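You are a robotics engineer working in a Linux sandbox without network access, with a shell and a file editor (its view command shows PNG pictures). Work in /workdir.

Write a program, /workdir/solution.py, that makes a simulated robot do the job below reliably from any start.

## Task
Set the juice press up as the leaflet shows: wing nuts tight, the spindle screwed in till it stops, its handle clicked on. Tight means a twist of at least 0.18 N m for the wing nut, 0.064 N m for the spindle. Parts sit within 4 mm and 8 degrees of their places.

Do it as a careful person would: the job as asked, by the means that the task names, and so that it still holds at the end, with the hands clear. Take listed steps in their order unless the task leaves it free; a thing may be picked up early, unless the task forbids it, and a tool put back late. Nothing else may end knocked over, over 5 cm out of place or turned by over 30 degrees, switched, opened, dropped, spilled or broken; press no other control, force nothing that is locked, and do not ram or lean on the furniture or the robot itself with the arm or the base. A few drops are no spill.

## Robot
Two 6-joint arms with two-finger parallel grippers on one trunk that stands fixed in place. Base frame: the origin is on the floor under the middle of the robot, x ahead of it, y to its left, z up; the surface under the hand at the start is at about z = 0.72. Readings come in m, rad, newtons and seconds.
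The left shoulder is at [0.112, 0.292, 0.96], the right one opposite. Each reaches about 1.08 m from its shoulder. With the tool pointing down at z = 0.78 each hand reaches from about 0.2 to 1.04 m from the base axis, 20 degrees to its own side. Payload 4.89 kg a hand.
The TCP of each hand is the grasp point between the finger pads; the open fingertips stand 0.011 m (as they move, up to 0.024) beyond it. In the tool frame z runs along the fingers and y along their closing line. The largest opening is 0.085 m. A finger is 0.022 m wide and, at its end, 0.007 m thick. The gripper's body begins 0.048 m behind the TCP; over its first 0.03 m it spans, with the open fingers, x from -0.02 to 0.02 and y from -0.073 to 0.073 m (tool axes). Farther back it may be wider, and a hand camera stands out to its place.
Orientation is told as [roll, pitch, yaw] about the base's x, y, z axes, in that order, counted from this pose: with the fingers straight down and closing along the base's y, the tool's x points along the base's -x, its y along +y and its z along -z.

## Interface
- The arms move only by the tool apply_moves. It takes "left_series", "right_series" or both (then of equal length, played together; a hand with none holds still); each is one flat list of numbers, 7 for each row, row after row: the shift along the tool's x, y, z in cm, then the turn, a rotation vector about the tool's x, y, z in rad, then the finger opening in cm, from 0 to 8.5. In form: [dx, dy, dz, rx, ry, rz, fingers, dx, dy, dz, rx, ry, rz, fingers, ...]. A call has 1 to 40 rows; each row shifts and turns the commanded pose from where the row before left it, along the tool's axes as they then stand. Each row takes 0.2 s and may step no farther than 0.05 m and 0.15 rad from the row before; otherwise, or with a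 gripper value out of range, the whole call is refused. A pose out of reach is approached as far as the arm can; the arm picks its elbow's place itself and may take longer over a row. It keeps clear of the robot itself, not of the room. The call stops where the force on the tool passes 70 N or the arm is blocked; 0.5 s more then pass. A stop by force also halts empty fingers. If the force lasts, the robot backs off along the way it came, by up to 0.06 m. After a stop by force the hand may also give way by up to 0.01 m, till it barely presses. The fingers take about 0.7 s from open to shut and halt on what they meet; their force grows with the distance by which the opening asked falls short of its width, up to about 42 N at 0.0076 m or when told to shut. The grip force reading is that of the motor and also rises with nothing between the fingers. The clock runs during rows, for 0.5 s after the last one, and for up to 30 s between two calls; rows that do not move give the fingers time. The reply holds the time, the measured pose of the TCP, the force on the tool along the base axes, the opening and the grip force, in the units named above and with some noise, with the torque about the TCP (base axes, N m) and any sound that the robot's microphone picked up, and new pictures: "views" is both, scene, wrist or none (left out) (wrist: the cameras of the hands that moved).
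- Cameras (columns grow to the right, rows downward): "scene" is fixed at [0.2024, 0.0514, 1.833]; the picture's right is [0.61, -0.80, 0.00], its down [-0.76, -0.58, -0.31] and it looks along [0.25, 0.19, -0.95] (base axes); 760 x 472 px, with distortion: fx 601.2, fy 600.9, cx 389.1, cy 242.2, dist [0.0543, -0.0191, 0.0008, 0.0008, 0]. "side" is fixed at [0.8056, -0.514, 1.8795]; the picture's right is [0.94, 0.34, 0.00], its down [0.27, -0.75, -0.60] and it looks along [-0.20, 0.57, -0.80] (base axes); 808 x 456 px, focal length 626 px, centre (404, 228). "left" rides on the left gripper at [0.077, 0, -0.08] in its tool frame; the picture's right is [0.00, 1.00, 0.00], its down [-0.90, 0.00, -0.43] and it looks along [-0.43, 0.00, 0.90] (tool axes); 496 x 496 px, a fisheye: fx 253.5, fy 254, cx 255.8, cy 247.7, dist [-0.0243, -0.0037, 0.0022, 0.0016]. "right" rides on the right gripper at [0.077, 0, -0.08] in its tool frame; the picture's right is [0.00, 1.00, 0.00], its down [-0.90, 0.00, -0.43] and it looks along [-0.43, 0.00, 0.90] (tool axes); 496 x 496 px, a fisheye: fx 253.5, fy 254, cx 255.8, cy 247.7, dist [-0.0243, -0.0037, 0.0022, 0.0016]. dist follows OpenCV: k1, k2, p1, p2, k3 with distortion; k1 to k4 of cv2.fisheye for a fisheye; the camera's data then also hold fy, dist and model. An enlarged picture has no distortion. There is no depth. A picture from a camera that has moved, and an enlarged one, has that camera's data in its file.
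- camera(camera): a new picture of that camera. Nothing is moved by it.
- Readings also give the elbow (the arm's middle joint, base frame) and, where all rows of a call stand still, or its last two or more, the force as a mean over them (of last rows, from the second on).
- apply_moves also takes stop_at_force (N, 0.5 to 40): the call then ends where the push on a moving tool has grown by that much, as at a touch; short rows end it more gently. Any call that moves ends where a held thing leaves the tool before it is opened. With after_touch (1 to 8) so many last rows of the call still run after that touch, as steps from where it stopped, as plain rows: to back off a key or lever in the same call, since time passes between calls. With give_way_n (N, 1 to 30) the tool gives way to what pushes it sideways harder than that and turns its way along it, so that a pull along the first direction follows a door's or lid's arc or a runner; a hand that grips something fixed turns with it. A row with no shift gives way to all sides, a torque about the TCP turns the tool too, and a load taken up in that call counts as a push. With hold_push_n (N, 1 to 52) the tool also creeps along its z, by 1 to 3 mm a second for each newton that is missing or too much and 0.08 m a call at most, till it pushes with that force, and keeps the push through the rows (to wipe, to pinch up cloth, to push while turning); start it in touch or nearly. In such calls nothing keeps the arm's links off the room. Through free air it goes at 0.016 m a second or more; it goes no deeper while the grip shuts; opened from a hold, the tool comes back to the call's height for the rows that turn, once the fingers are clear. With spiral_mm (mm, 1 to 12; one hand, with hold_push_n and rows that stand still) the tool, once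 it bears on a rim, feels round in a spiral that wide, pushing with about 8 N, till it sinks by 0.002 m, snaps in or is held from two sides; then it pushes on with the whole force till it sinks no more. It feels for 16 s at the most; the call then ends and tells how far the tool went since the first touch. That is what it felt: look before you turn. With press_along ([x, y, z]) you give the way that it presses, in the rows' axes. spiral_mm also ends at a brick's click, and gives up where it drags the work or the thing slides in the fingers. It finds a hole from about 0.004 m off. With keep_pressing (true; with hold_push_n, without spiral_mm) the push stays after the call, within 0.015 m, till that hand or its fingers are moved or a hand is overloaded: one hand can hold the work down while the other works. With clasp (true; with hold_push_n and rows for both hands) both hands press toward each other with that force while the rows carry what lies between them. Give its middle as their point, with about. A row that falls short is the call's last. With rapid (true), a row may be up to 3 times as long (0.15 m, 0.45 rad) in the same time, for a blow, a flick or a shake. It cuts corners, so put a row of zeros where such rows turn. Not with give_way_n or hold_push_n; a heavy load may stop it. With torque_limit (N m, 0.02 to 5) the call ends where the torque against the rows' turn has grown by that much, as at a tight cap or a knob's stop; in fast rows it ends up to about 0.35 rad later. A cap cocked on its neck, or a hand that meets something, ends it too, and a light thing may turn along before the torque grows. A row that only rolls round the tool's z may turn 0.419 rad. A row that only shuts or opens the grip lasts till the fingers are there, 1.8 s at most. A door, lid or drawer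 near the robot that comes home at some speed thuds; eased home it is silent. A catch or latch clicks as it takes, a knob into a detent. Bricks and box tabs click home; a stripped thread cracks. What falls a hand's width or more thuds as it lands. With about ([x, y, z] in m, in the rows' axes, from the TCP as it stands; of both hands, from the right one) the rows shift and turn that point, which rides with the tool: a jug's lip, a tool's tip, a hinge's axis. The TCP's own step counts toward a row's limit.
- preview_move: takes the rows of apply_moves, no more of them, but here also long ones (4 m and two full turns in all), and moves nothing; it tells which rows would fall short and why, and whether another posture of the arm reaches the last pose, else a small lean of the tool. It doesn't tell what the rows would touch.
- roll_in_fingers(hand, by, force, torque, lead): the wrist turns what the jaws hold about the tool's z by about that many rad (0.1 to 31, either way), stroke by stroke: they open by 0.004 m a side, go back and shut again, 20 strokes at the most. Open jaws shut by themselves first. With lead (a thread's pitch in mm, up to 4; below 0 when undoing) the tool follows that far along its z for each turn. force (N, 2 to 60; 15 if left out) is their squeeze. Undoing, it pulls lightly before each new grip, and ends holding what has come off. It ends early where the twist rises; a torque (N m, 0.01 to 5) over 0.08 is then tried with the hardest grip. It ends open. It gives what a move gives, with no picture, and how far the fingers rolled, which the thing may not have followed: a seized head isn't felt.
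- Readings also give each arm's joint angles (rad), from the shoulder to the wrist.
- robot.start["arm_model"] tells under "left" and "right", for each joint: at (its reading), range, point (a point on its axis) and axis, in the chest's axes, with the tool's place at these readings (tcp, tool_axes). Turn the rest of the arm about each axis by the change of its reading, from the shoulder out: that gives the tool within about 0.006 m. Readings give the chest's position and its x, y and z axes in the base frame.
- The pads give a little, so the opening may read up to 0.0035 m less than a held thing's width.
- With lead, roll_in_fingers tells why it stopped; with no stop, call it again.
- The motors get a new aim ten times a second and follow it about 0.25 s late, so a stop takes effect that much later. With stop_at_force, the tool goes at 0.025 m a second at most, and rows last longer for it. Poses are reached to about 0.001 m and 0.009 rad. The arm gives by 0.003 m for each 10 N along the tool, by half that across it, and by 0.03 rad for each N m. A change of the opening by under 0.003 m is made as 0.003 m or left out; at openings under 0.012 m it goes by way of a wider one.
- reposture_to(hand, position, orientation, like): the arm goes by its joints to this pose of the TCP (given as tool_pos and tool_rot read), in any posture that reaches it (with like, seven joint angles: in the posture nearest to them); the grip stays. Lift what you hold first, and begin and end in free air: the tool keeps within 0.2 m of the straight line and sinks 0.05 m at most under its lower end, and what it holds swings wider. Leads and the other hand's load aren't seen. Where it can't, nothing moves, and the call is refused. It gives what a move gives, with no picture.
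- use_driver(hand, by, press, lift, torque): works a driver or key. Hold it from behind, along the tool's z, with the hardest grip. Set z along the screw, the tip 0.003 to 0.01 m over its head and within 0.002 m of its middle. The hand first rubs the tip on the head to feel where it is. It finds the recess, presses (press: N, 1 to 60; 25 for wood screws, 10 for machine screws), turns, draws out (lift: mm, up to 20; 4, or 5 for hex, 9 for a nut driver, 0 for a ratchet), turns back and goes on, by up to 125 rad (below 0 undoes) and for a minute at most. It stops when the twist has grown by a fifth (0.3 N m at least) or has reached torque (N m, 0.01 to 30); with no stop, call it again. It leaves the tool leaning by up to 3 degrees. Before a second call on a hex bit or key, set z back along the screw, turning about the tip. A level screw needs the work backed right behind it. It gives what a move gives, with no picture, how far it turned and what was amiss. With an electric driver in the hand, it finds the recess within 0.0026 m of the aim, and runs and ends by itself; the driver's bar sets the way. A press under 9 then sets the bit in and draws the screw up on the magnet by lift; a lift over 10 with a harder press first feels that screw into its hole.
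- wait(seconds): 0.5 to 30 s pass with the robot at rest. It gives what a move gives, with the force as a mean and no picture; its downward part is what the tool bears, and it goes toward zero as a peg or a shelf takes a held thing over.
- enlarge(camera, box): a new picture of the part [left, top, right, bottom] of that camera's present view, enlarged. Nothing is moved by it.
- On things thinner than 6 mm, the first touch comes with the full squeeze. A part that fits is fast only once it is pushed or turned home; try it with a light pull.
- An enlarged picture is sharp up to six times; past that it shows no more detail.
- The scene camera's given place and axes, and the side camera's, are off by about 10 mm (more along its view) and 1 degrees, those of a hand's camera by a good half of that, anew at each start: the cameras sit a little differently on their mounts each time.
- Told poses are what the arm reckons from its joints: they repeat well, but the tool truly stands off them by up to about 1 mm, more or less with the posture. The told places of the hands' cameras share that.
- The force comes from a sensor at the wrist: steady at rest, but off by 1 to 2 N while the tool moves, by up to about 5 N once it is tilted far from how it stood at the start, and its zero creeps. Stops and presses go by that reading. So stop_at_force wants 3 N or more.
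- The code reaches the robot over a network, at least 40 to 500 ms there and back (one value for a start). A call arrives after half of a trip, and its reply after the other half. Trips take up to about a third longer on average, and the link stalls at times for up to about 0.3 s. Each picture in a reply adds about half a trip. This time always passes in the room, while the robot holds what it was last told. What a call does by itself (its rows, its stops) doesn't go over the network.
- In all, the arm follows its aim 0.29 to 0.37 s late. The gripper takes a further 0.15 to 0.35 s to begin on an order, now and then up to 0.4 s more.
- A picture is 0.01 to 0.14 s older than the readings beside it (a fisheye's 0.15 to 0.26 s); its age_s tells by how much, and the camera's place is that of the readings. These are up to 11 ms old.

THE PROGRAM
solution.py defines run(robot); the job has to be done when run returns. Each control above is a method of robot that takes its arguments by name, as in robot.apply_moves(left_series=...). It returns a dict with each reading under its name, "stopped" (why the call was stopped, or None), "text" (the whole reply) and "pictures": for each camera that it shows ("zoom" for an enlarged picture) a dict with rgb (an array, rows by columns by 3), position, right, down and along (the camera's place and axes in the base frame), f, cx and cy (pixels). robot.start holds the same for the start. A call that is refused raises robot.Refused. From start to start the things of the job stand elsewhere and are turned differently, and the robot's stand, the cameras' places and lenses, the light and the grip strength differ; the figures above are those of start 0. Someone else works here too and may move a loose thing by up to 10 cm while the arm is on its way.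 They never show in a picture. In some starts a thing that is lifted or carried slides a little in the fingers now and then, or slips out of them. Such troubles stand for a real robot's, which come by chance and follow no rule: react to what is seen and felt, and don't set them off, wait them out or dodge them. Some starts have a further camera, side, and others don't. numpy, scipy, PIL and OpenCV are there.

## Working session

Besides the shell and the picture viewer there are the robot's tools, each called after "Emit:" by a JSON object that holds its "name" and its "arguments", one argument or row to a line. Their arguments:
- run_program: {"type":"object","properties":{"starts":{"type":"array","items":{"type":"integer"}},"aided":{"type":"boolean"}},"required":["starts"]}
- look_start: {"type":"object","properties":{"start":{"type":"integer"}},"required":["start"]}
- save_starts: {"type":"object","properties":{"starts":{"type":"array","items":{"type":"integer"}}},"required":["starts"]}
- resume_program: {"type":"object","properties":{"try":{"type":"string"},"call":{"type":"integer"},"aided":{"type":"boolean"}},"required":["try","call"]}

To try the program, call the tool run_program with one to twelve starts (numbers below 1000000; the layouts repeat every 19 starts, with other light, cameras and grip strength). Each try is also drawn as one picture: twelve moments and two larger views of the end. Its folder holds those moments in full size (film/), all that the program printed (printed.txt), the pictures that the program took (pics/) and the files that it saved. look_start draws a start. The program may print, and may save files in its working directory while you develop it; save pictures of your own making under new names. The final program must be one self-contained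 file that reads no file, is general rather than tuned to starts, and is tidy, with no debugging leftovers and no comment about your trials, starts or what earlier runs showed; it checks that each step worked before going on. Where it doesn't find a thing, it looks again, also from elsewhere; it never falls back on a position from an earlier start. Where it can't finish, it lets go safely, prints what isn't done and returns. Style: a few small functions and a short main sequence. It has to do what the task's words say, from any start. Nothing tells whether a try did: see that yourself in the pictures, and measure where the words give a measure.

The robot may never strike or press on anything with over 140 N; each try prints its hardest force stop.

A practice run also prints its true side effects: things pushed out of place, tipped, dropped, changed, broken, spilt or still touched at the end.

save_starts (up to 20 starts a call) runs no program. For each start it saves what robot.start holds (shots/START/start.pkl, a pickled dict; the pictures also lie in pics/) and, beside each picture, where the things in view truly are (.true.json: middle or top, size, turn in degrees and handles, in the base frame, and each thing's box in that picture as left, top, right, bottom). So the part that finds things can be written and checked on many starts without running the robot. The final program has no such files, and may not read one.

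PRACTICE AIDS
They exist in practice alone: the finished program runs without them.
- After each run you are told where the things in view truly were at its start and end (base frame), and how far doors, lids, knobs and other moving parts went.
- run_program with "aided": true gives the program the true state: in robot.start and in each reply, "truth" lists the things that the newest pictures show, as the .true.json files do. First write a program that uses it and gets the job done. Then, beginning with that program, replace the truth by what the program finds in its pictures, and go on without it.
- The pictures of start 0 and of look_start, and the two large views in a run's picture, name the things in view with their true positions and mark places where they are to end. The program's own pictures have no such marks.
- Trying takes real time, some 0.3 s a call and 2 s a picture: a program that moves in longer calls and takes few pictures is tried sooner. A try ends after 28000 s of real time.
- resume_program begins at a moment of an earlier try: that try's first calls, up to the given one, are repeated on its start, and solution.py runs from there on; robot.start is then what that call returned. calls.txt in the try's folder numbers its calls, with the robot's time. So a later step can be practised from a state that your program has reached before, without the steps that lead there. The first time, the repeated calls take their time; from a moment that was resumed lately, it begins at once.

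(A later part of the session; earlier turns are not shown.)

View /workdir/pics/m.png

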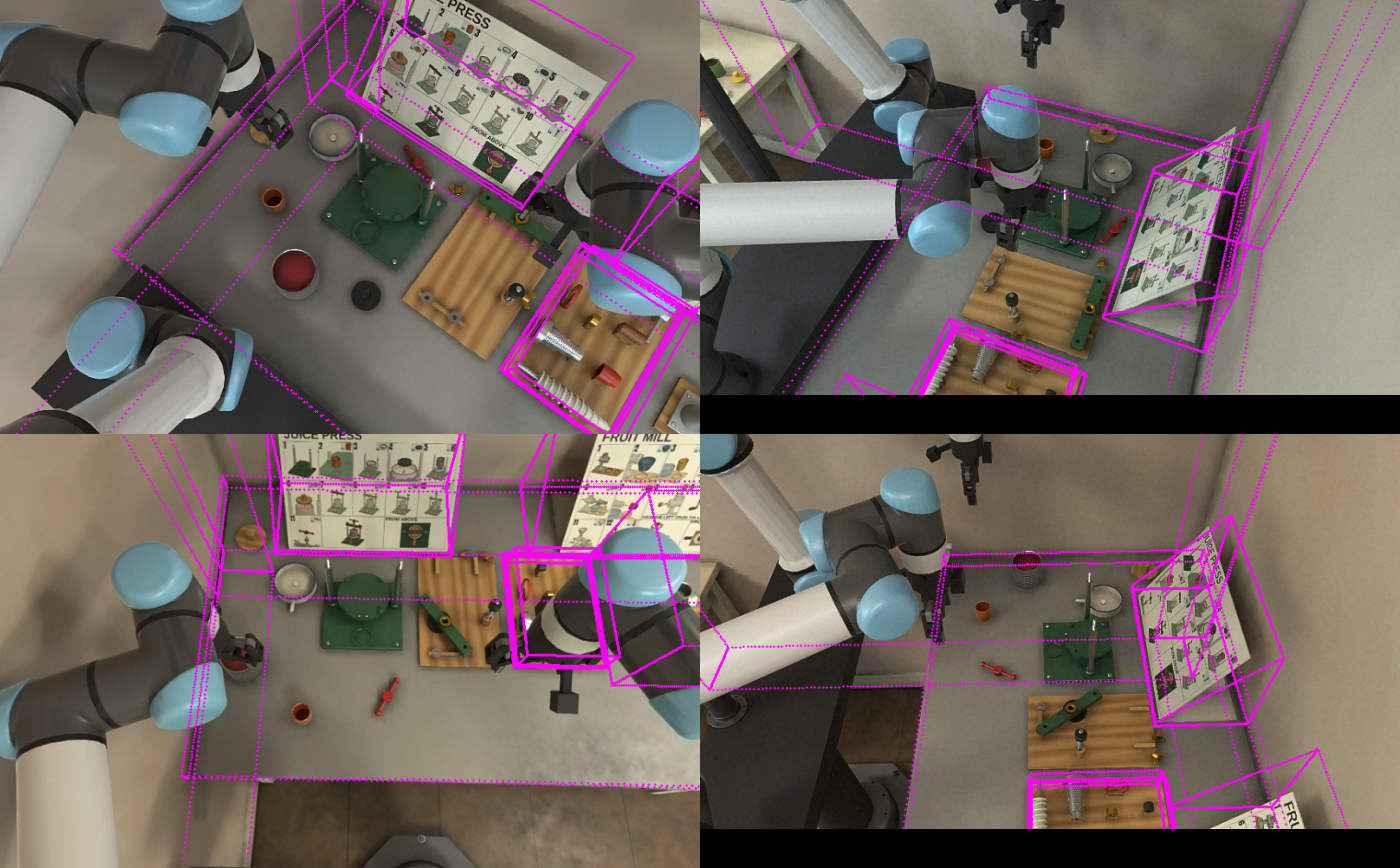

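```bash
cd /workdir && wc -l src/* dev/*.py && cat src/00_head.py src/10_geom.py src/20_models.py
```

```text
   22 src/00_head.py
  148 src/10_geom.py
  102 src/20_models.py
  158 src/30_view.py
   86 src/40_find.py
   41 dev/ba0.py
   55 dev/base.py
   41 dev/dims.py
   24 dev/exp1.py
   27 dev/exp2.py
   30 dev/meas0.py
   47 dev/meas1.py
   21 dev/meas2.py
    7 dev/mont.py
   20 dev/room.py
   17 dev/room2.py
   31 dev/tri.py
   27 dev/view.py
  904 total
"""Sets the juice press up as its leaflet shows.

Every part is a small model of convex solids. The hand cameras are calibrated on the
press frame; parts are found by colour and placed by fitting their edges; grips are chosen
by checking the hand and arm against all that is known to stand around.
"""
import functools
import itertools

import cv2
import numpy as np
from scipy.spatial import ConvexHull
from scipy.spatial.transform import Rotation

MM = 0.001
X, Y, Z = np.eye(3)


class Trouble(Exception):
    """A step did not work out."""


# ---------------------------------------------------------------- poses and solids

def pose(at=(0, 0, 0), turn=(0, 0, 0)):
    """4x4 pose from a place and a rotation vector."""
    T = np.eye(4)
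    T[:3, :3] = cv2.Rodrigues(np.array(turn, float))[0]
    T[:3, 3] = at
    return T


def spin(axis, degrees):
    return pose(turn=axis * np.radians(degrees))


def inv(T):
    return np.linalg.inv(T)


def put(T, points):
    return points @ T[:3, :3].T + T[:3, 3]


def unit(v):
    return v / (np.linalg.norm(v, axis=-1, keepdims=True) + 1e-12)


def turn_of(T):
    return Rotation.from_matrix(T[:3, :3]).as_rotvec()


def apart(A, B):
    """Distance and angle between two poses."""
    return np.linalg.norm(A[:3, 3] - B[:3, 3]), np.linalg.norm(turn_of(inv(A) @ B))


def lean(T):
    """Angle of a pose's z from the vertical, in degrees."""
    return np.degrees(np.arccos(np.clip(T[2, 2], -1, 1)))


def lathe(*rings, at=(0, 0, 0), axis=Z):
    """Corners of a turned body from (radius, height) pairs, in mm."""
    n = 48 if max(r for r, _ in rings) > 18 else 24
    a = np.arange(n) * 2 * np.pi / n
    rim = np.c_[np.cos(a), np.sin(a)] / np.cos(np.pi / n) ** 0.7
    points = np.vstack([np.c_[r * rim, np.full(n, z)] for r, z in rings])
    return np.roll(points, np.argmax(axis) + 1, axis=1) + at


def block(xs, ys, zs, T=np.eye(4)):
    """Corners of a box from its spans, in mm."""
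    return put(T, np.array(list(itertools.product(xs, ys, zs)), float))


class Solid:
    """A convex body, perhaps with bores along z, as bounding planes and edge samples."""

    def __init__(self, corners, colour=None, bores=(), drawn=True):
        self.corners, self.colour = corners * MM, colour
        self.middle = (self.corners.min(0) + self.corners.max(0)) / 2
        self.radius = np.linalg.norm(self.corners - self.middle, axis=1).max()
        self.planes, self.edges = self.outline(self.corners, drawn)
        self.bores, self.bore_corners = [], [bore * MM for bore in bores]
        for bore in self.bore_corners:
            planes, edges = self.outline(bore, drawn)
            self.bores.append(planes[abs(planes[:, 2]) < 0.9])
            edges = edges[edges[:, 12] > 0]
            edges[:, 6:12] = np.tile(Z, 2) * np.sign(edges[:, 8:9] + edges[:, 11:12])
            self.edges = np.vstack([self.edges, edges])

    @staticmethod
    def outline(corners, drawn):
        """Planes, and rows of (point, tangent, two face normals, is a crease, length)."""
        hull, rows = ConvexHull(corners), []
        for i, j in ((i, j) for i, js in enumerate(hull.neighbors) for j in js if j > i and drawn):
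            m, n = hull.equations[[i, j], :3]
            if m @ n < 0.9999:
                a, b = corners[np.intersect1d(hull.simplices[i], hull.simplices[j])]
                length = np.linalg.norm(b - a)
                count = int(np.clip(np.ceil(np.sqrt(length / MM) * 1.5 - 2), 1, 20))
                rows += [np.r_[a + (b - a) * (k + 0.5) / count, unit(b - a), m, n, m @ n < 0.85,
                               length / count] for k in range(count)]
        return np.unique(hull.equations.round(7), axis=0), np.reshape(rows, (-1, 14))

    def hides(self, points, eye):
        """Which points this body hides from the eye."""
        def span(planes):
            height = planes[:, :3] @ eye + planes[:, 3]
            slope = (points - eye) @ planes[:, :3].T
            t = -height / np.where(abs(slope) < 1e-12, 1e-12, slope)
            return (np.where(slope < 0, t, 0).max(1).clip(0),
                    np.where(slope >= 0, t, 1).min(1).clip(None, 1))
        enter, leave = span(self.planes)
        hidden = (leave - enter) * np.linalg.norm(points - eye, axis=1) > 0.6 * MM
        for bore in self.bores:
            first, last = span(bore)
            hidden &= (first > enter + 0.002) | (last < leave - 0.002)
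        return hidden

    def distance(self, points):
        """Distance of points from the body; negative inside."""
        d = (points @ self.planes[:, :3].T + self.planes[:, 3]).max(1)
        for bore in self.bores:
            d = np.maximum(d, -(points @ bore[:, :3].T + bore[:, 3]).max(1))
        return d


class Model:
    """A rigid thing made of solids.

    colour is the one to search it by, fold its symmetry about its z (0 if round), and rests are
    the turns in which it may lie.
    """

    def __init__(self, name, *solids, colour=None, fold=0, rests=()):
        self.name, self.solids, self.colour, self.fold = name, solids, colour, fold
        self.rests = [np.eye(4), *rests]
        self.edges = np.vstack([s.edges for s in solids])
        self.owner = np.concatenate([np.full(len(s.edges), i) for i, s in enumerate(solids)])
        self.corners = np.vstack([s.corners for s in solids])
        self.middle = (self.corners.min(0) + self.corners.max(0)) / 2
        self.radius = np.linalg.norm(self.corners - self.middle, axis=1).max()

    def hides(self, T, points, eye):
        back = inv(T)
        points, eye = put(back, points), put(back, eye)
        way, hidden = unit(points - eye), np.zeros(len(points), bool)
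        for s in self.solids:
            off = s.middle - eye
            near = ~hidden & (off @ off - (way @ off) ** 2 < s.radius ** 2)
            if near.any():
                hidden[near] = s.hides(points[near], eye)
        return hidden

    def distance(self, T, points):
        points = put(inv(T), points)
        return np.min([s.distance(points) for s in self.solids], axis=0)

    def seen_edges(self, T, eye, others=()):
        """Indices of the edge samples that show from the eye, and which of them are outline."""
        sight = put(inv(T), eye) - self.edges[:, :3]
        a, b = ((sight * self.edges[:, k:k + 3]).sum(1) > 0 for k in (6, 9))
        shown = np.flatnonzero((a != b) | (self.edges[:, 12] > 0) & a & b)
        for model, at in [(self, T), *others]:
            shown = shown[~model.hides(at, put(T, self.edges[shown, :3]), eye)]
        return shown, (a != b)[shown]


# ---------------------------------------------------------------- the kit and the bench (mm, z up)

def hole(radius, low, high, x=0):
    return lathe((radius, low), (radius, high), at=(x, 0, 0))


def wing(side):
    outline = [(6.8, 3.3), (13.7, 5), (19, 13.8), (17, 21), (11.6, 21), (6.8, 12)]
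    return Solid(np.array([(side * x, y, z) for x, z in outline for y in (-1.5, 1.5)]), 'brass')


def easel(ys):
    return Solid(np.array([(x, y, z) for x, z in [(150, 0), (150, 18), (380, 270), (380, 0)] for y in ys]))


ON_SIDE, UPSIDE_DOWN = spin(X, 90), spin(X, 180)
POST_Y, POST_TOP, STUD_TOP, BASE_TOP, PEDESTAL_TOP, RING_X = 78.3, 196, 230, 12, 62, -91.8
FRAME = Model(
    'press frame',
    Solid(block((-119.6, 64.8), (-99.3, 99.3), (0, BASE_TOP)), 'green'),
    Solid(lathe((48, 12), (48, 56)), 'green'),
    Solid(lathe((63.2, 56), (63.2, PEDESTAL_TOP)), 'green'),
    Solid(lathe((26, 12), (26, 16), at=(RING_X, 0, 0)), 'green', [hole(22.2, 12, 16, RING_X)]),
    *[Solid(lathe((4.6, 12), (4.6, 14), at=(x, y, 0))) for x in (-106.9, 52.2) for y in (-85.4, 85.4)],
    *[Solid(lathe((2, 62), (2, 70.8), at=(-59.6, y, 0))) for y in (-8.6, 8.6)],
    *[Solid(block((55, 62.3), (-6, 6), (62, 70.7), spin(Z, a)), 'green') for a in (45, 135, 225, 315)],
    *[Solid(lathe(*rings, at=(0, y, 0)), colour) for y in (-POST_Y, POST_Y) for colour, *rings in (
        ('green', (13.1, 12), (13.1, 26.8)), (None, (8, 26.8), (8, POST_TOP)),
        (None, (3.85, POST_TOP), (3.85, STUD_TOP - 1), (3.2, STUD_TOP)))],
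    colour='green', fold=1)
# The frame is bolted down, so the bench, its walls, the leaflets and the other kit are given from it.
BENCH = Model(
    'bench',
    Solid(block((-430, 400), (-1200, 400), (-50, 0))),
    Solid(block((-1500, 500), (378, 600), (-700, 900))),
    Solid(block((378, 600), (-1500, 600), (-700, 900))),
    easel((-232, 232)), easel((-1000, -440)),
    Solid(block((-158, 155), (-590, -371), (0, 13))),
    Solid(block((-153, 135), (-590, -381), (0, 70))),
    Solid(block((-200, 155), (-1100, -600), (0, 260))))
BOARD = Model(
    'parts board',
    Solid(block((-152.5, 152.5), (-100, 100), (0, 8)), 'wood'),
    Solid(block((-126.5, -119.5), (-23, 78), (8, 17)), 'wood'),
    *[Solid(block((98, 146), (y - 4.5, y + 4.5), (8, 18)), 'wood') for y in (-48, 48)],
    Solid(lathe((13, 8), (13, 40), at=(-33, -65, 0)), 'wood', [lathe((7, 8), (7, 40), at=(-33, -65, 0))]),
    colour='wood', fold=1)
BEAKER = Model(
    'beaker', Solid(lathe((20, 0), (21.9, 41), (20.6, 42)), 'orange', [hole(19, 3, 42)]),
    Solid(lathe((19.5, 0), (19.5, 3)), 'orange', drawn=False), colour='orange', rests=[ON_SIDE])
PAN = Model(
    'pan',
    Solid(lathe((52.7, 0), (52.7, 22)), None, [hole(48.5, 3, 22)]),
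    Solid(lathe((53.5, 22), (53.5, 24)), 'blue', [hole(50, 22, 24)]),
    Solid(lathe((48.5, 0), (48.5, 3)), drawn=False),
    Solid(lathe((7.7, 3), (7.7, 8), (6, 10))),
    Solid(lathe((5, -80.5), (5, -52), at=(0, 0, 8), axis=X)), colour='blue', fold=1)
DISC = Model('drain disc', Solid(lathe((29.8, 0), (29.8, 10)), 'black', [hole(10.2, 0, 10)]), colour='black')
BASKET = Model(
    'basket',
    Solid(lathe((43.5, 0), (43.5, 74), (42.3, 75)), None, [hole(40.7, 0, 75)]),
    Solid(lathe((40.7, 15), (40.7, 58)), 'red'), colour='red')
PLATE = Model('pressing plate', Solid(lathe((39, 0), (39, 8)), 'wood'),
              Solid(lathe((12, 8), (12, 32)), 'wood'), colour='wood')
BEAM = Model(
    'cross beam',
    Solid(block((-92, 92), (-14, 14), (0, 16)), 'green', [hole(5, 0, 16, x) for x in (-POST_Y, POST_Y)]),
    Solid(lathe((13.2, 16), (13.2, 26)), 'brass', [hole(8, 16, 26)]), colour='green', fold=2)
WASHER = Model('washer', Solid(lathe((11.9, 0), (11.9, 3)), 'grey', [hole(4.5, 0, 3)]), colour='grey')
NUT = Model('wing nut', Solid(lathe((8.1, 0), (8.1, 12)), 'brass', [hole(4.5, 0, 12)]), wing(1), wing(-1),
            colour='brass', fold=2, rests=[ON_SIDE])
SPINDLE = Model(
    'spindle',
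    Solid(lathe((3, 0), (6, 3), (6, 85))),
    Solid(lathe((13.7, 85), (13.7, 100), (12.7, 101)), 'black'),
    Solid(lathe((5, 101), (5, 112), (4, 113))), colour='black')
HANDLE = Model(
    'handle',
    Solid(lathe((12.6, 0), (12.6, 16.5), (10.8, 18)), 'red'),
    Solid(lathe((4.9, -42), (4.9, 42), at=(0, 0, 10), axis=X), 'red'),
    *[Solid(lathe((4.9, s * 39.5), (7.5, s * 42.5), (7.5, s * 48.7), (4.2, s * 52), at=(0, 0, 10), axis=X), 'red')
      for s in (-1, 1)], colour='red', fold=2)


def fingertip(gap):
    """How far the fingertips stand beyond the TCP at an opening (both in mm)."""
    return np.interp(gap, [0, 20, 40, 60, 72, 85], [23.7, 23.9, 22.3, 18.5, 15.2, 10.7])


@functools.cache
def gripper(gap):
    """The hand at an opening (mm), in the tool frame."""
    tip, y = fingertip(gap), gap / 2
    links = [(13, y, tip - 38), (13, y + 15, tip - 38), (14, y + 33, tip - 46), (20, y, tip - 56),
             (20, 64 + y / 4, -73 - y / 2), (20, 0, -95), (20, 45, -103)]
    fingers = [block((-11, 11), (y, y + 7.5), (tip - 38, tip)), block((-9, 9), (y, y + 14), (tip - 38, tip - 7)),
               np.array([(side * a, b, c) for a, b, c in links for side in (-1, 1)])]
    return Model('hand', *[Solid(f * [1, side, 1]) for f in fingers for side in (-1, 1)],
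                 Solid(block((-20, 20), (-25, 25), (-103, -48))), Solid(lathe((39, -300), (39, -100))),
                 Solid(block((35, 100), (-16, 16), (-128, -82))), Solid(block((-58, -30), (-20, 20), (-130, -84))))
```

```bash
cd /workdir && cat src/30_view.py src/40_find.py dev/view.py
```

```text
# ---------------------------------------------------------------- pictures and fitting

# hue range (degrees), least saturation, most saturation, most brightness against the table's
COLOURS = {'red': (-22, 10, 0.48, 1, 9), 'orange': (9, 30, 0.68, 1, 9), 'brass': (30, 62, 0.70, 1, 9),
           'wood': (20, 46, 0.36, 0.70, 9), 'green': (95, 180, 0.22, 1, 9), 'blue': (200, 260, 0.28, 1, 9),
           'black': (-180, 360, 0, 0.45, 0.55), 'grey': (-180, 360, 0, 0.25, 9)}


class Lens:
    """What is learnt about one camera: its error on the mount and the table's colour in it."""

    def __init__(self, picture):
        self.error = np.eye(4)
        rgb = picture['rgb'].reshape(-1, 3).astype(np.float32) + 1
        grey = rgb[(rgb.min(1) > 50) & (rgb.min(1) > 0.7 * rgb.max(1))]
        self.table = np.median(grey, axis=0)


class View:
    """One picture and the place it was taken from."""

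    def __init__(self, picture, lens, cover=()):
        self.data, self.rgb, self.lens, self.cover = picture, picture['rgb'], lens, list(cover)
        self.told = pose(picture['position'], Rotation.from_matrix(
            np.array([picture['right'], picture['down'], picture['along']]).T).as_rotvec())
        self.size, self.maps = self.rgb.shape[1::-1], {}

    @property
    def eye(self):
        return put(self.told, self.lens.error[:3, 3])

    def project(self, points):
        """Pixel positions of points in the base frame."""
        d, (x, y, z) = self.data, put(inv(self.told @ self.lens.error), points).T
        k, r = d.get('dist', np.zeros(5)), np.hypot(x, y) + 1e-12
        if d.get('model') == 'fisheye':
            t = np.arctan2(r, z)
            gain = t * np.polyval([k[3], k[2], k[1], k[0], 1], t * t) / r
        else:
            z = np.maximum(z, 0.01)
            gain = np.polyval([k[4], k[1], k[0], 1], np.minimum(r / z, 1) ** 2) / z
        return np.stack([x * gain * d['f'] + d['cx'], y * gain * d.get('fy', d['f']) + d['cy']], -1) - 0.5

    def shows(self, pixels, margin=2):
        return np.all((pixels > margin) & (pixels < np.subtract(self.size, margin + 1)), axis=-1)

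    def colour(self, name):
        """Map from 0 to 1 of where the picture has this colour."""
        if name not in self.maps:
            rgb = cv2.GaussianBlur(self.rgb.astype(np.float32), (0, 0), 0.8) / self.lens.table
            hue, sat, value = cv2.split(cv2.cvtColor(rgb, cv2.COLOR_RGB2HSV))
            low, high, pale, deep, bright = COLOURS[name]
            hue = (hue - (low + high) / 2 + 180) % 360 - 180
            slack = np.minimum.reduce([((high - low) / 2 - abs(hue)) / 6, (bright - value) / 0.2,
                                       (sat - pale) / 0.1 + (pale == 0), (deep - sat) / 0.1 + (deep == 1)])
            self.maps[name] = np.clip(slack + 0.5, 0, 1)
        return self.maps[name]

    def tones(self, level):
        """The picture with even noise in light and dark, blurred for a search step of 2**level."""
        if level not in self.maps:
            tones = np.sqrt(self.rgb.astype(np.float32) / self.lens.table + 0.02)
            tones = 1.8 * tones - 0.8 * tones.mean(2, keepdims=True)
            self.maps[level] = cv2.GaussianBlur(tones, (0, 0), 0.7 * 2 ** level)
        return self.maps[level]


def sample(image, pixels):
    return cv2.remap(image, pixels.astype(np.float32), None, cv2.INTER_LINEAR,
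                     borderMode=cv2.BORDER_REPLICATE)


class Trace:
    """A model's visible edge samples in one view, and the picture's edges across each of them."""

    def __init__(self, model, T, view, reach, others):
        index, outline = model.seen_edges(T, view.eye, [*others, *view.cover])
        pixels = view.project(put(T, model.edges[index, :3]))
        keep = view.shows(pixels, 4)
        self.view, self.edges, self.pixels = view, model.edges[index[keep]], pixels[keep]
        if not keep.any():
            return
        points, outline, owner = put(T, self.edges[:, :3]), outline[keep], model.owner[index[keep]]
        along = view.project(points + self.edges[:, 3:6] @ T[:3, :3].T * MM) - self.pixels
        scale = view.data['f'] / np.linalg.norm(points - view.eye, axis=1).mean()
        self.weight = np.sqrt(np.linalg.norm(along, axis=1) * self.edges[:, 13] / MM).clip(0, 5)
        self.weight *= np.where(outline, 1, 0.6)
        along = unit(along)
        across = along[:, ::-1] * [1, -1]
        out = view.project(points + (self.edges[:, 6:9] + self.edges[:, 9:12]) @ T[:3, :3].T * MM)
        self.across = across * np.where(((out - self.pixels) * across).sum(1) < 0, -1, 1)[:, None]
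        self.spread = max(reach * scale, 0.9)
        level = int(np.clip(np.round(np.log2(self.spread / 4)), 0, 3))
        steps = np.arange(-14, 15) * 2.0 ** level
        line = self.pixels[:, None] + self.across[:, None] * steps[:, None]
        left, mid, right = (sample(view.tones(level), line + along[:, None] * s * 1.5 * 2 ** level)
                            for s in (-1, 0, 1))
        rise = np.linalg.norm(np.gradient(left + mid + right, axis=1), axis=2) / 3
        rise = np.maximum(rise - np.linalg.norm(right - left, axis=2) / 3, 0)
        before, here, after = rise[:, :-2], rise[:, 1:-1], rise[:, 2:]
        shift = np.clip((after - before) / (2 * (2 * here - before - after) + 1e-9), -0.5, 0.5)
        self.offsets = steps[1:-1] + shift * 2 ** level
        self.strength = ((here >= before) & (here > after)) * here ** 2 / (here ** 2 + 0.03 ** 2)
        for i, solid in enumerate(model.solids):
            rows = outline & (owner == i)
            if solid.colour in COLOURS and rows.any():
                inside = sample(view.colour(solid.colour), line[rows, 1:-1] - self.across[rows, None] * 2.5 * 2 ** level)
                self.strength[rows] *= 0.25 + 0.75 * inside

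    def shifts(self, T):
        return ((self.view.project(put(T, self.edges[:, :3])) - self.pixels) * self.across).sum(1)

    def match(self, T):
        """For each sample: how far the best edge lies from it, and how well that edge supports it."""
        gaps = self.offsets - self.shifts(T)[:, None]
        support = self.strength * np.exp(-0.5 * (gaps / self.spread) ** 2)
        best = np.arange(len(gaps)), support.argmax(1)
        return gaps[best], support[best]


def nudge(model, T, step):
    """T shifted and turned, along the base axes, about the model's middle."""
    middle = put(T, model.middle)
    return pose(middle + step[:3], step[3:]) @ pose(-middle) @ T


def fit(model, T, views, freedom, reaches, others=(), lens=None):
    """Moves a model onto its edges in the views; returns the pose and a score from 0 to 1.

    freedom is how far the pose may be off (3 shifts, 3 turns) and reaches are the search widths,
    coarse to fine. If a lens is given, its mounting error is solved for as well.
    """
    spread = np.r_[freedom, [8 * MM] * 3 + [0.015] * 3 if lens else []] + 1e-7
    state, score = np.r_[np.zeros(6), np.r_[lens.error[:3, 3], turn_of(lens.error)] if lens else []], 0

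    def placed(state):
        if lens:
            lens.error = pose(state[6:9], state[9:])
        return nudge(model, T, state[:6])

    for reach in reaches:
        traces = [Trace(model, placed(state), view, reach, others) for view in views]
        traces = [t for t in traces if len(t.edges)]
        if sum(len(t.edges) for t in traces) < 12:
            return placed(state), 0
        slopes = np.array([np.concatenate([t.shifts(at) / t.spread for at in [placed(state + step)] for t in traces])
                           for step in np.eye(len(state)) * 1e-5]).T / 1e-5
        for _ in range(4):
            at = placed(state)
            gaps, support = np.hstack([np.divide(t.match(at), [[t.spread], [1]]) for t in traces])
            weight = np.concatenate([t.weight for t in traces])
            pull = slopes.T * support * weight / 4
            state = state + np.linalg.solve(pull @ slopes + np.diag(spread ** -2.0),
                                            pull @ gaps - state / spread ** 2)
        score = support @ weight / weight.sum()
    return placed(state), score


# ---------------------------------------------------------------- finding things

def outline_mask(size, pixels):
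    mask = np.zeros(size[::-1], np.uint8)
    hull = cv2.convexHull(np.round(np.clip(pixels, -3000, 3000) * 8).astype(np.int32))
    return cv2.fillConvexPoly(mask, hull, 1, shift=3) > 0


def free_pixels(view, things, margin=0):
    """1 where none of these things shows in the view."""
    taken = np.zeros(view.size[::-1], np.uint8)
    for model, T in [*things, *view.cover]:
        for solid in model.solids:
            corners = put(T, solid.corners)
            if ((corners - view.eye) @ view.told[:3, 2]).min() > 0.01:
                taken |= outline_mask(view.size, view.project(corners))
    return 1 - cv2.dilate(taken, np.ones((2 * margin + 1,) * 2, np.uint8)).astype(np.float32)


class Grid:
    """A level square raster over the table."""

    def __init__(self, middle, half, step):
        self.step, count = step, int(half / step)
        line = np.arange(-count, count + 1) * step
        self.xy = np.stack(np.meshgrid(middle[0] + line, middle[1] + line), -1)

    def gather(self, layers, z):
        """Weighted mean of (view, map, weight) layers, laid on the plane at height z."""
        total = count = 0
        sparse = cv2.resize(self.xy, (48, 48))
        for view, image, weight in layers:
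            pixels = view.project(np.c_[sparse.reshape(-1, 2), np.full(48 * 48, z)])
            pixels = cv2.resize(pixels.reshape(48, 48, 2), self.xy.shape[:2])
            weight = sample(weight, pixels) * view.shows(pixels)
            total, count = total + sample(image, pixels) * weight, count + weight
        return total / (count + 1e-3), count


def template(model, T, step):
    """The model's colour as seen from above: +1 in all on it, -0.7 in all round it; its height."""
    half = int((model.radius + 8 * MM) / step)
    size, middle = (2 * half + 1,) * 2, put(T, model.middle)[:2]
    own, height = np.zeros(size, bool), np.zeros(size)
    for solid in sorted(model.solids, key=lambda s: put(T, s.corners)[:, 2].max()):
        mask = outline_mask(size, (put(T, solid.corners)[:, :2] - middle) / step + half)
        for bore in solid.bore_corners if abs(T[2, 2]) > 0.9 else ():
            mask &= ~outline_mask(size, (put(T, bore)[:, :2] - middle) / step + half)
        own[mask] = solid.colour == model.colour
        height[mask] = (put(T, solid.corners)[:, 2].max() * 2 + put(T, solid.middle)[2]) / 3
    if not own.any():
        return None, 0
    band = np.ones((2 * int(np.ceil(5 * MM / step)) + 1,) * 2, np.uint8)
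    ring = (cv2.dilate(own.astype(np.uint8), band) > 0) & ~own
    return (own / own.sum() - 0.7 * ring / ring.sum()).astype(np.float32), np.median(height[own])


def resting(model, rest, floor):
    """The pose in which the model lies in this turn with its middle over the origin."""
    x, y, _ = put(rest, model.middle)
    return pose((-x, -y, floor - put(rest, model.corners)[:, 2].min())) @ rest


def candidates(model, views, middle, half, floors, known, rests=None, count=4):
    """Poses in which the model's outline from above matches its colour in the views, best first."""
    step = np.clip(model.radius / 18, 1.2 * MM, 4 * MM)
    grid, found = Grid(middle, half + model.radius, step), []
    layers = [(v, v.colour(model.colour), free_pixels(v, known, 1)) for v in views]
    for rest, floor in itertools.product(rests or model.rests, floors):
        T = resting(model, rest, floor)
        kernel, height = template(model, T, step)
        if kernel is None:
            continue
        image, seen = grid.gather(layers, height)
        image = np.where(seen > 0.5, image, 0.35).astype(np.float32)
        upright = abs(rest[2, 2]) > 0.99
        turns = [0] if upright and not model.fold else np.arange(0, 360 / (model.fold if upright else 1), 10)
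        maps = np.array([cv2.filter2D(image, -1, template(model, spin(Z, a) @ T, step)[0]) for a in turns])
        best = maps.max(0)
        for _ in range(count):
            i = np.unravel_index(best.argmax(), best.shape)
            found.append((best[i], pose((*grid.xy[i], 0)) @ spin(Z, turns[maps[:, i[0], i[1]].argmax()]) @ T))
            best[np.linalg.norm(grid.xy - grid.xy[i], axis=2) < min(model.radius * 0.7, 0.025)] = -1
    return sorted(found, key=lambda item: -item[0])


import numpy as np, cv2
def load(*names, g=None):
    import glob
    g = {} if g is None else g
    for f in sorted(glob.glob('/workdir/src/*.py')):
        if not names or any(f.split('/')[-1].startswith(n) for n in names):
            exec(compile(open(f).read(), f, 'exec'), g)
    return g
def mont(ims,out='pics/m.png',cols=3,size=None):
    ims=[cv2.resize(i,(size,int(size*i.shape[0]/i.shape[1])),interpolation=cv2.INTER_AREA) if size else i for i in ims]
    h=max(i.shape[0] for i in ims); w=max(i.shape[1] for i in ims); rows=-(-len(ims)//cols)
    W=np.zeros((rows*h,cols*w,3),np.uint8)
    for k,i in enumerate(ims): W[k//cols*h:k//cols*h+i.shape[0],k%cols*w:k%cols*w+i.shape[1]]=i
    cv2.imwrite(out,W[...,::-1])
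def overlay(view,things,others=(),scale=1,crop=None,text=''):
    im=cv2.resize(view.rgb,None,fx=scale,fy=scale,interpolation=cv2.INTER_CUBIC); alluv=[]
    for m,T in things:
        k,sil=m.seen_edges(T,view.eye,[o for o in others if o[0] is not m])
        P=m.edges[k,:3]@T[:3,:3].T+T[:3,3]
        uv=(view.project(P)+.5)*scale-.5; alluv.append(uv)
        for (u,v),s in zip(uv,sil):
            if abs(u)<5000 and abs(v)<5000: cv2.circle(im,(int(round(u*16)),int(round(v*16))),16,(0,255,255) if s else (255,0,255),-1,cv2.LINE_AA,4)
    if crop and len(np.vstack(alluv)):
        uv=np.vstack(alluv); c=(uv.min(0)+uv.max(0))/2; w=max((uv.max(0)-uv.min(0)).max()*.6,20)
        s=crop/2/w; im=cv2.warpAffine(im,np.array([[s,0,crop/2-s*c[0]],[0,s,crop/2-s*c[1]]]),(crop,crop),flags=cv2.INTER_LINEAR)
    if text: cv2.putText(im,text,(3,14),0,.45,(255,255,0),1,cv2.LINE_AA)
    return im
```

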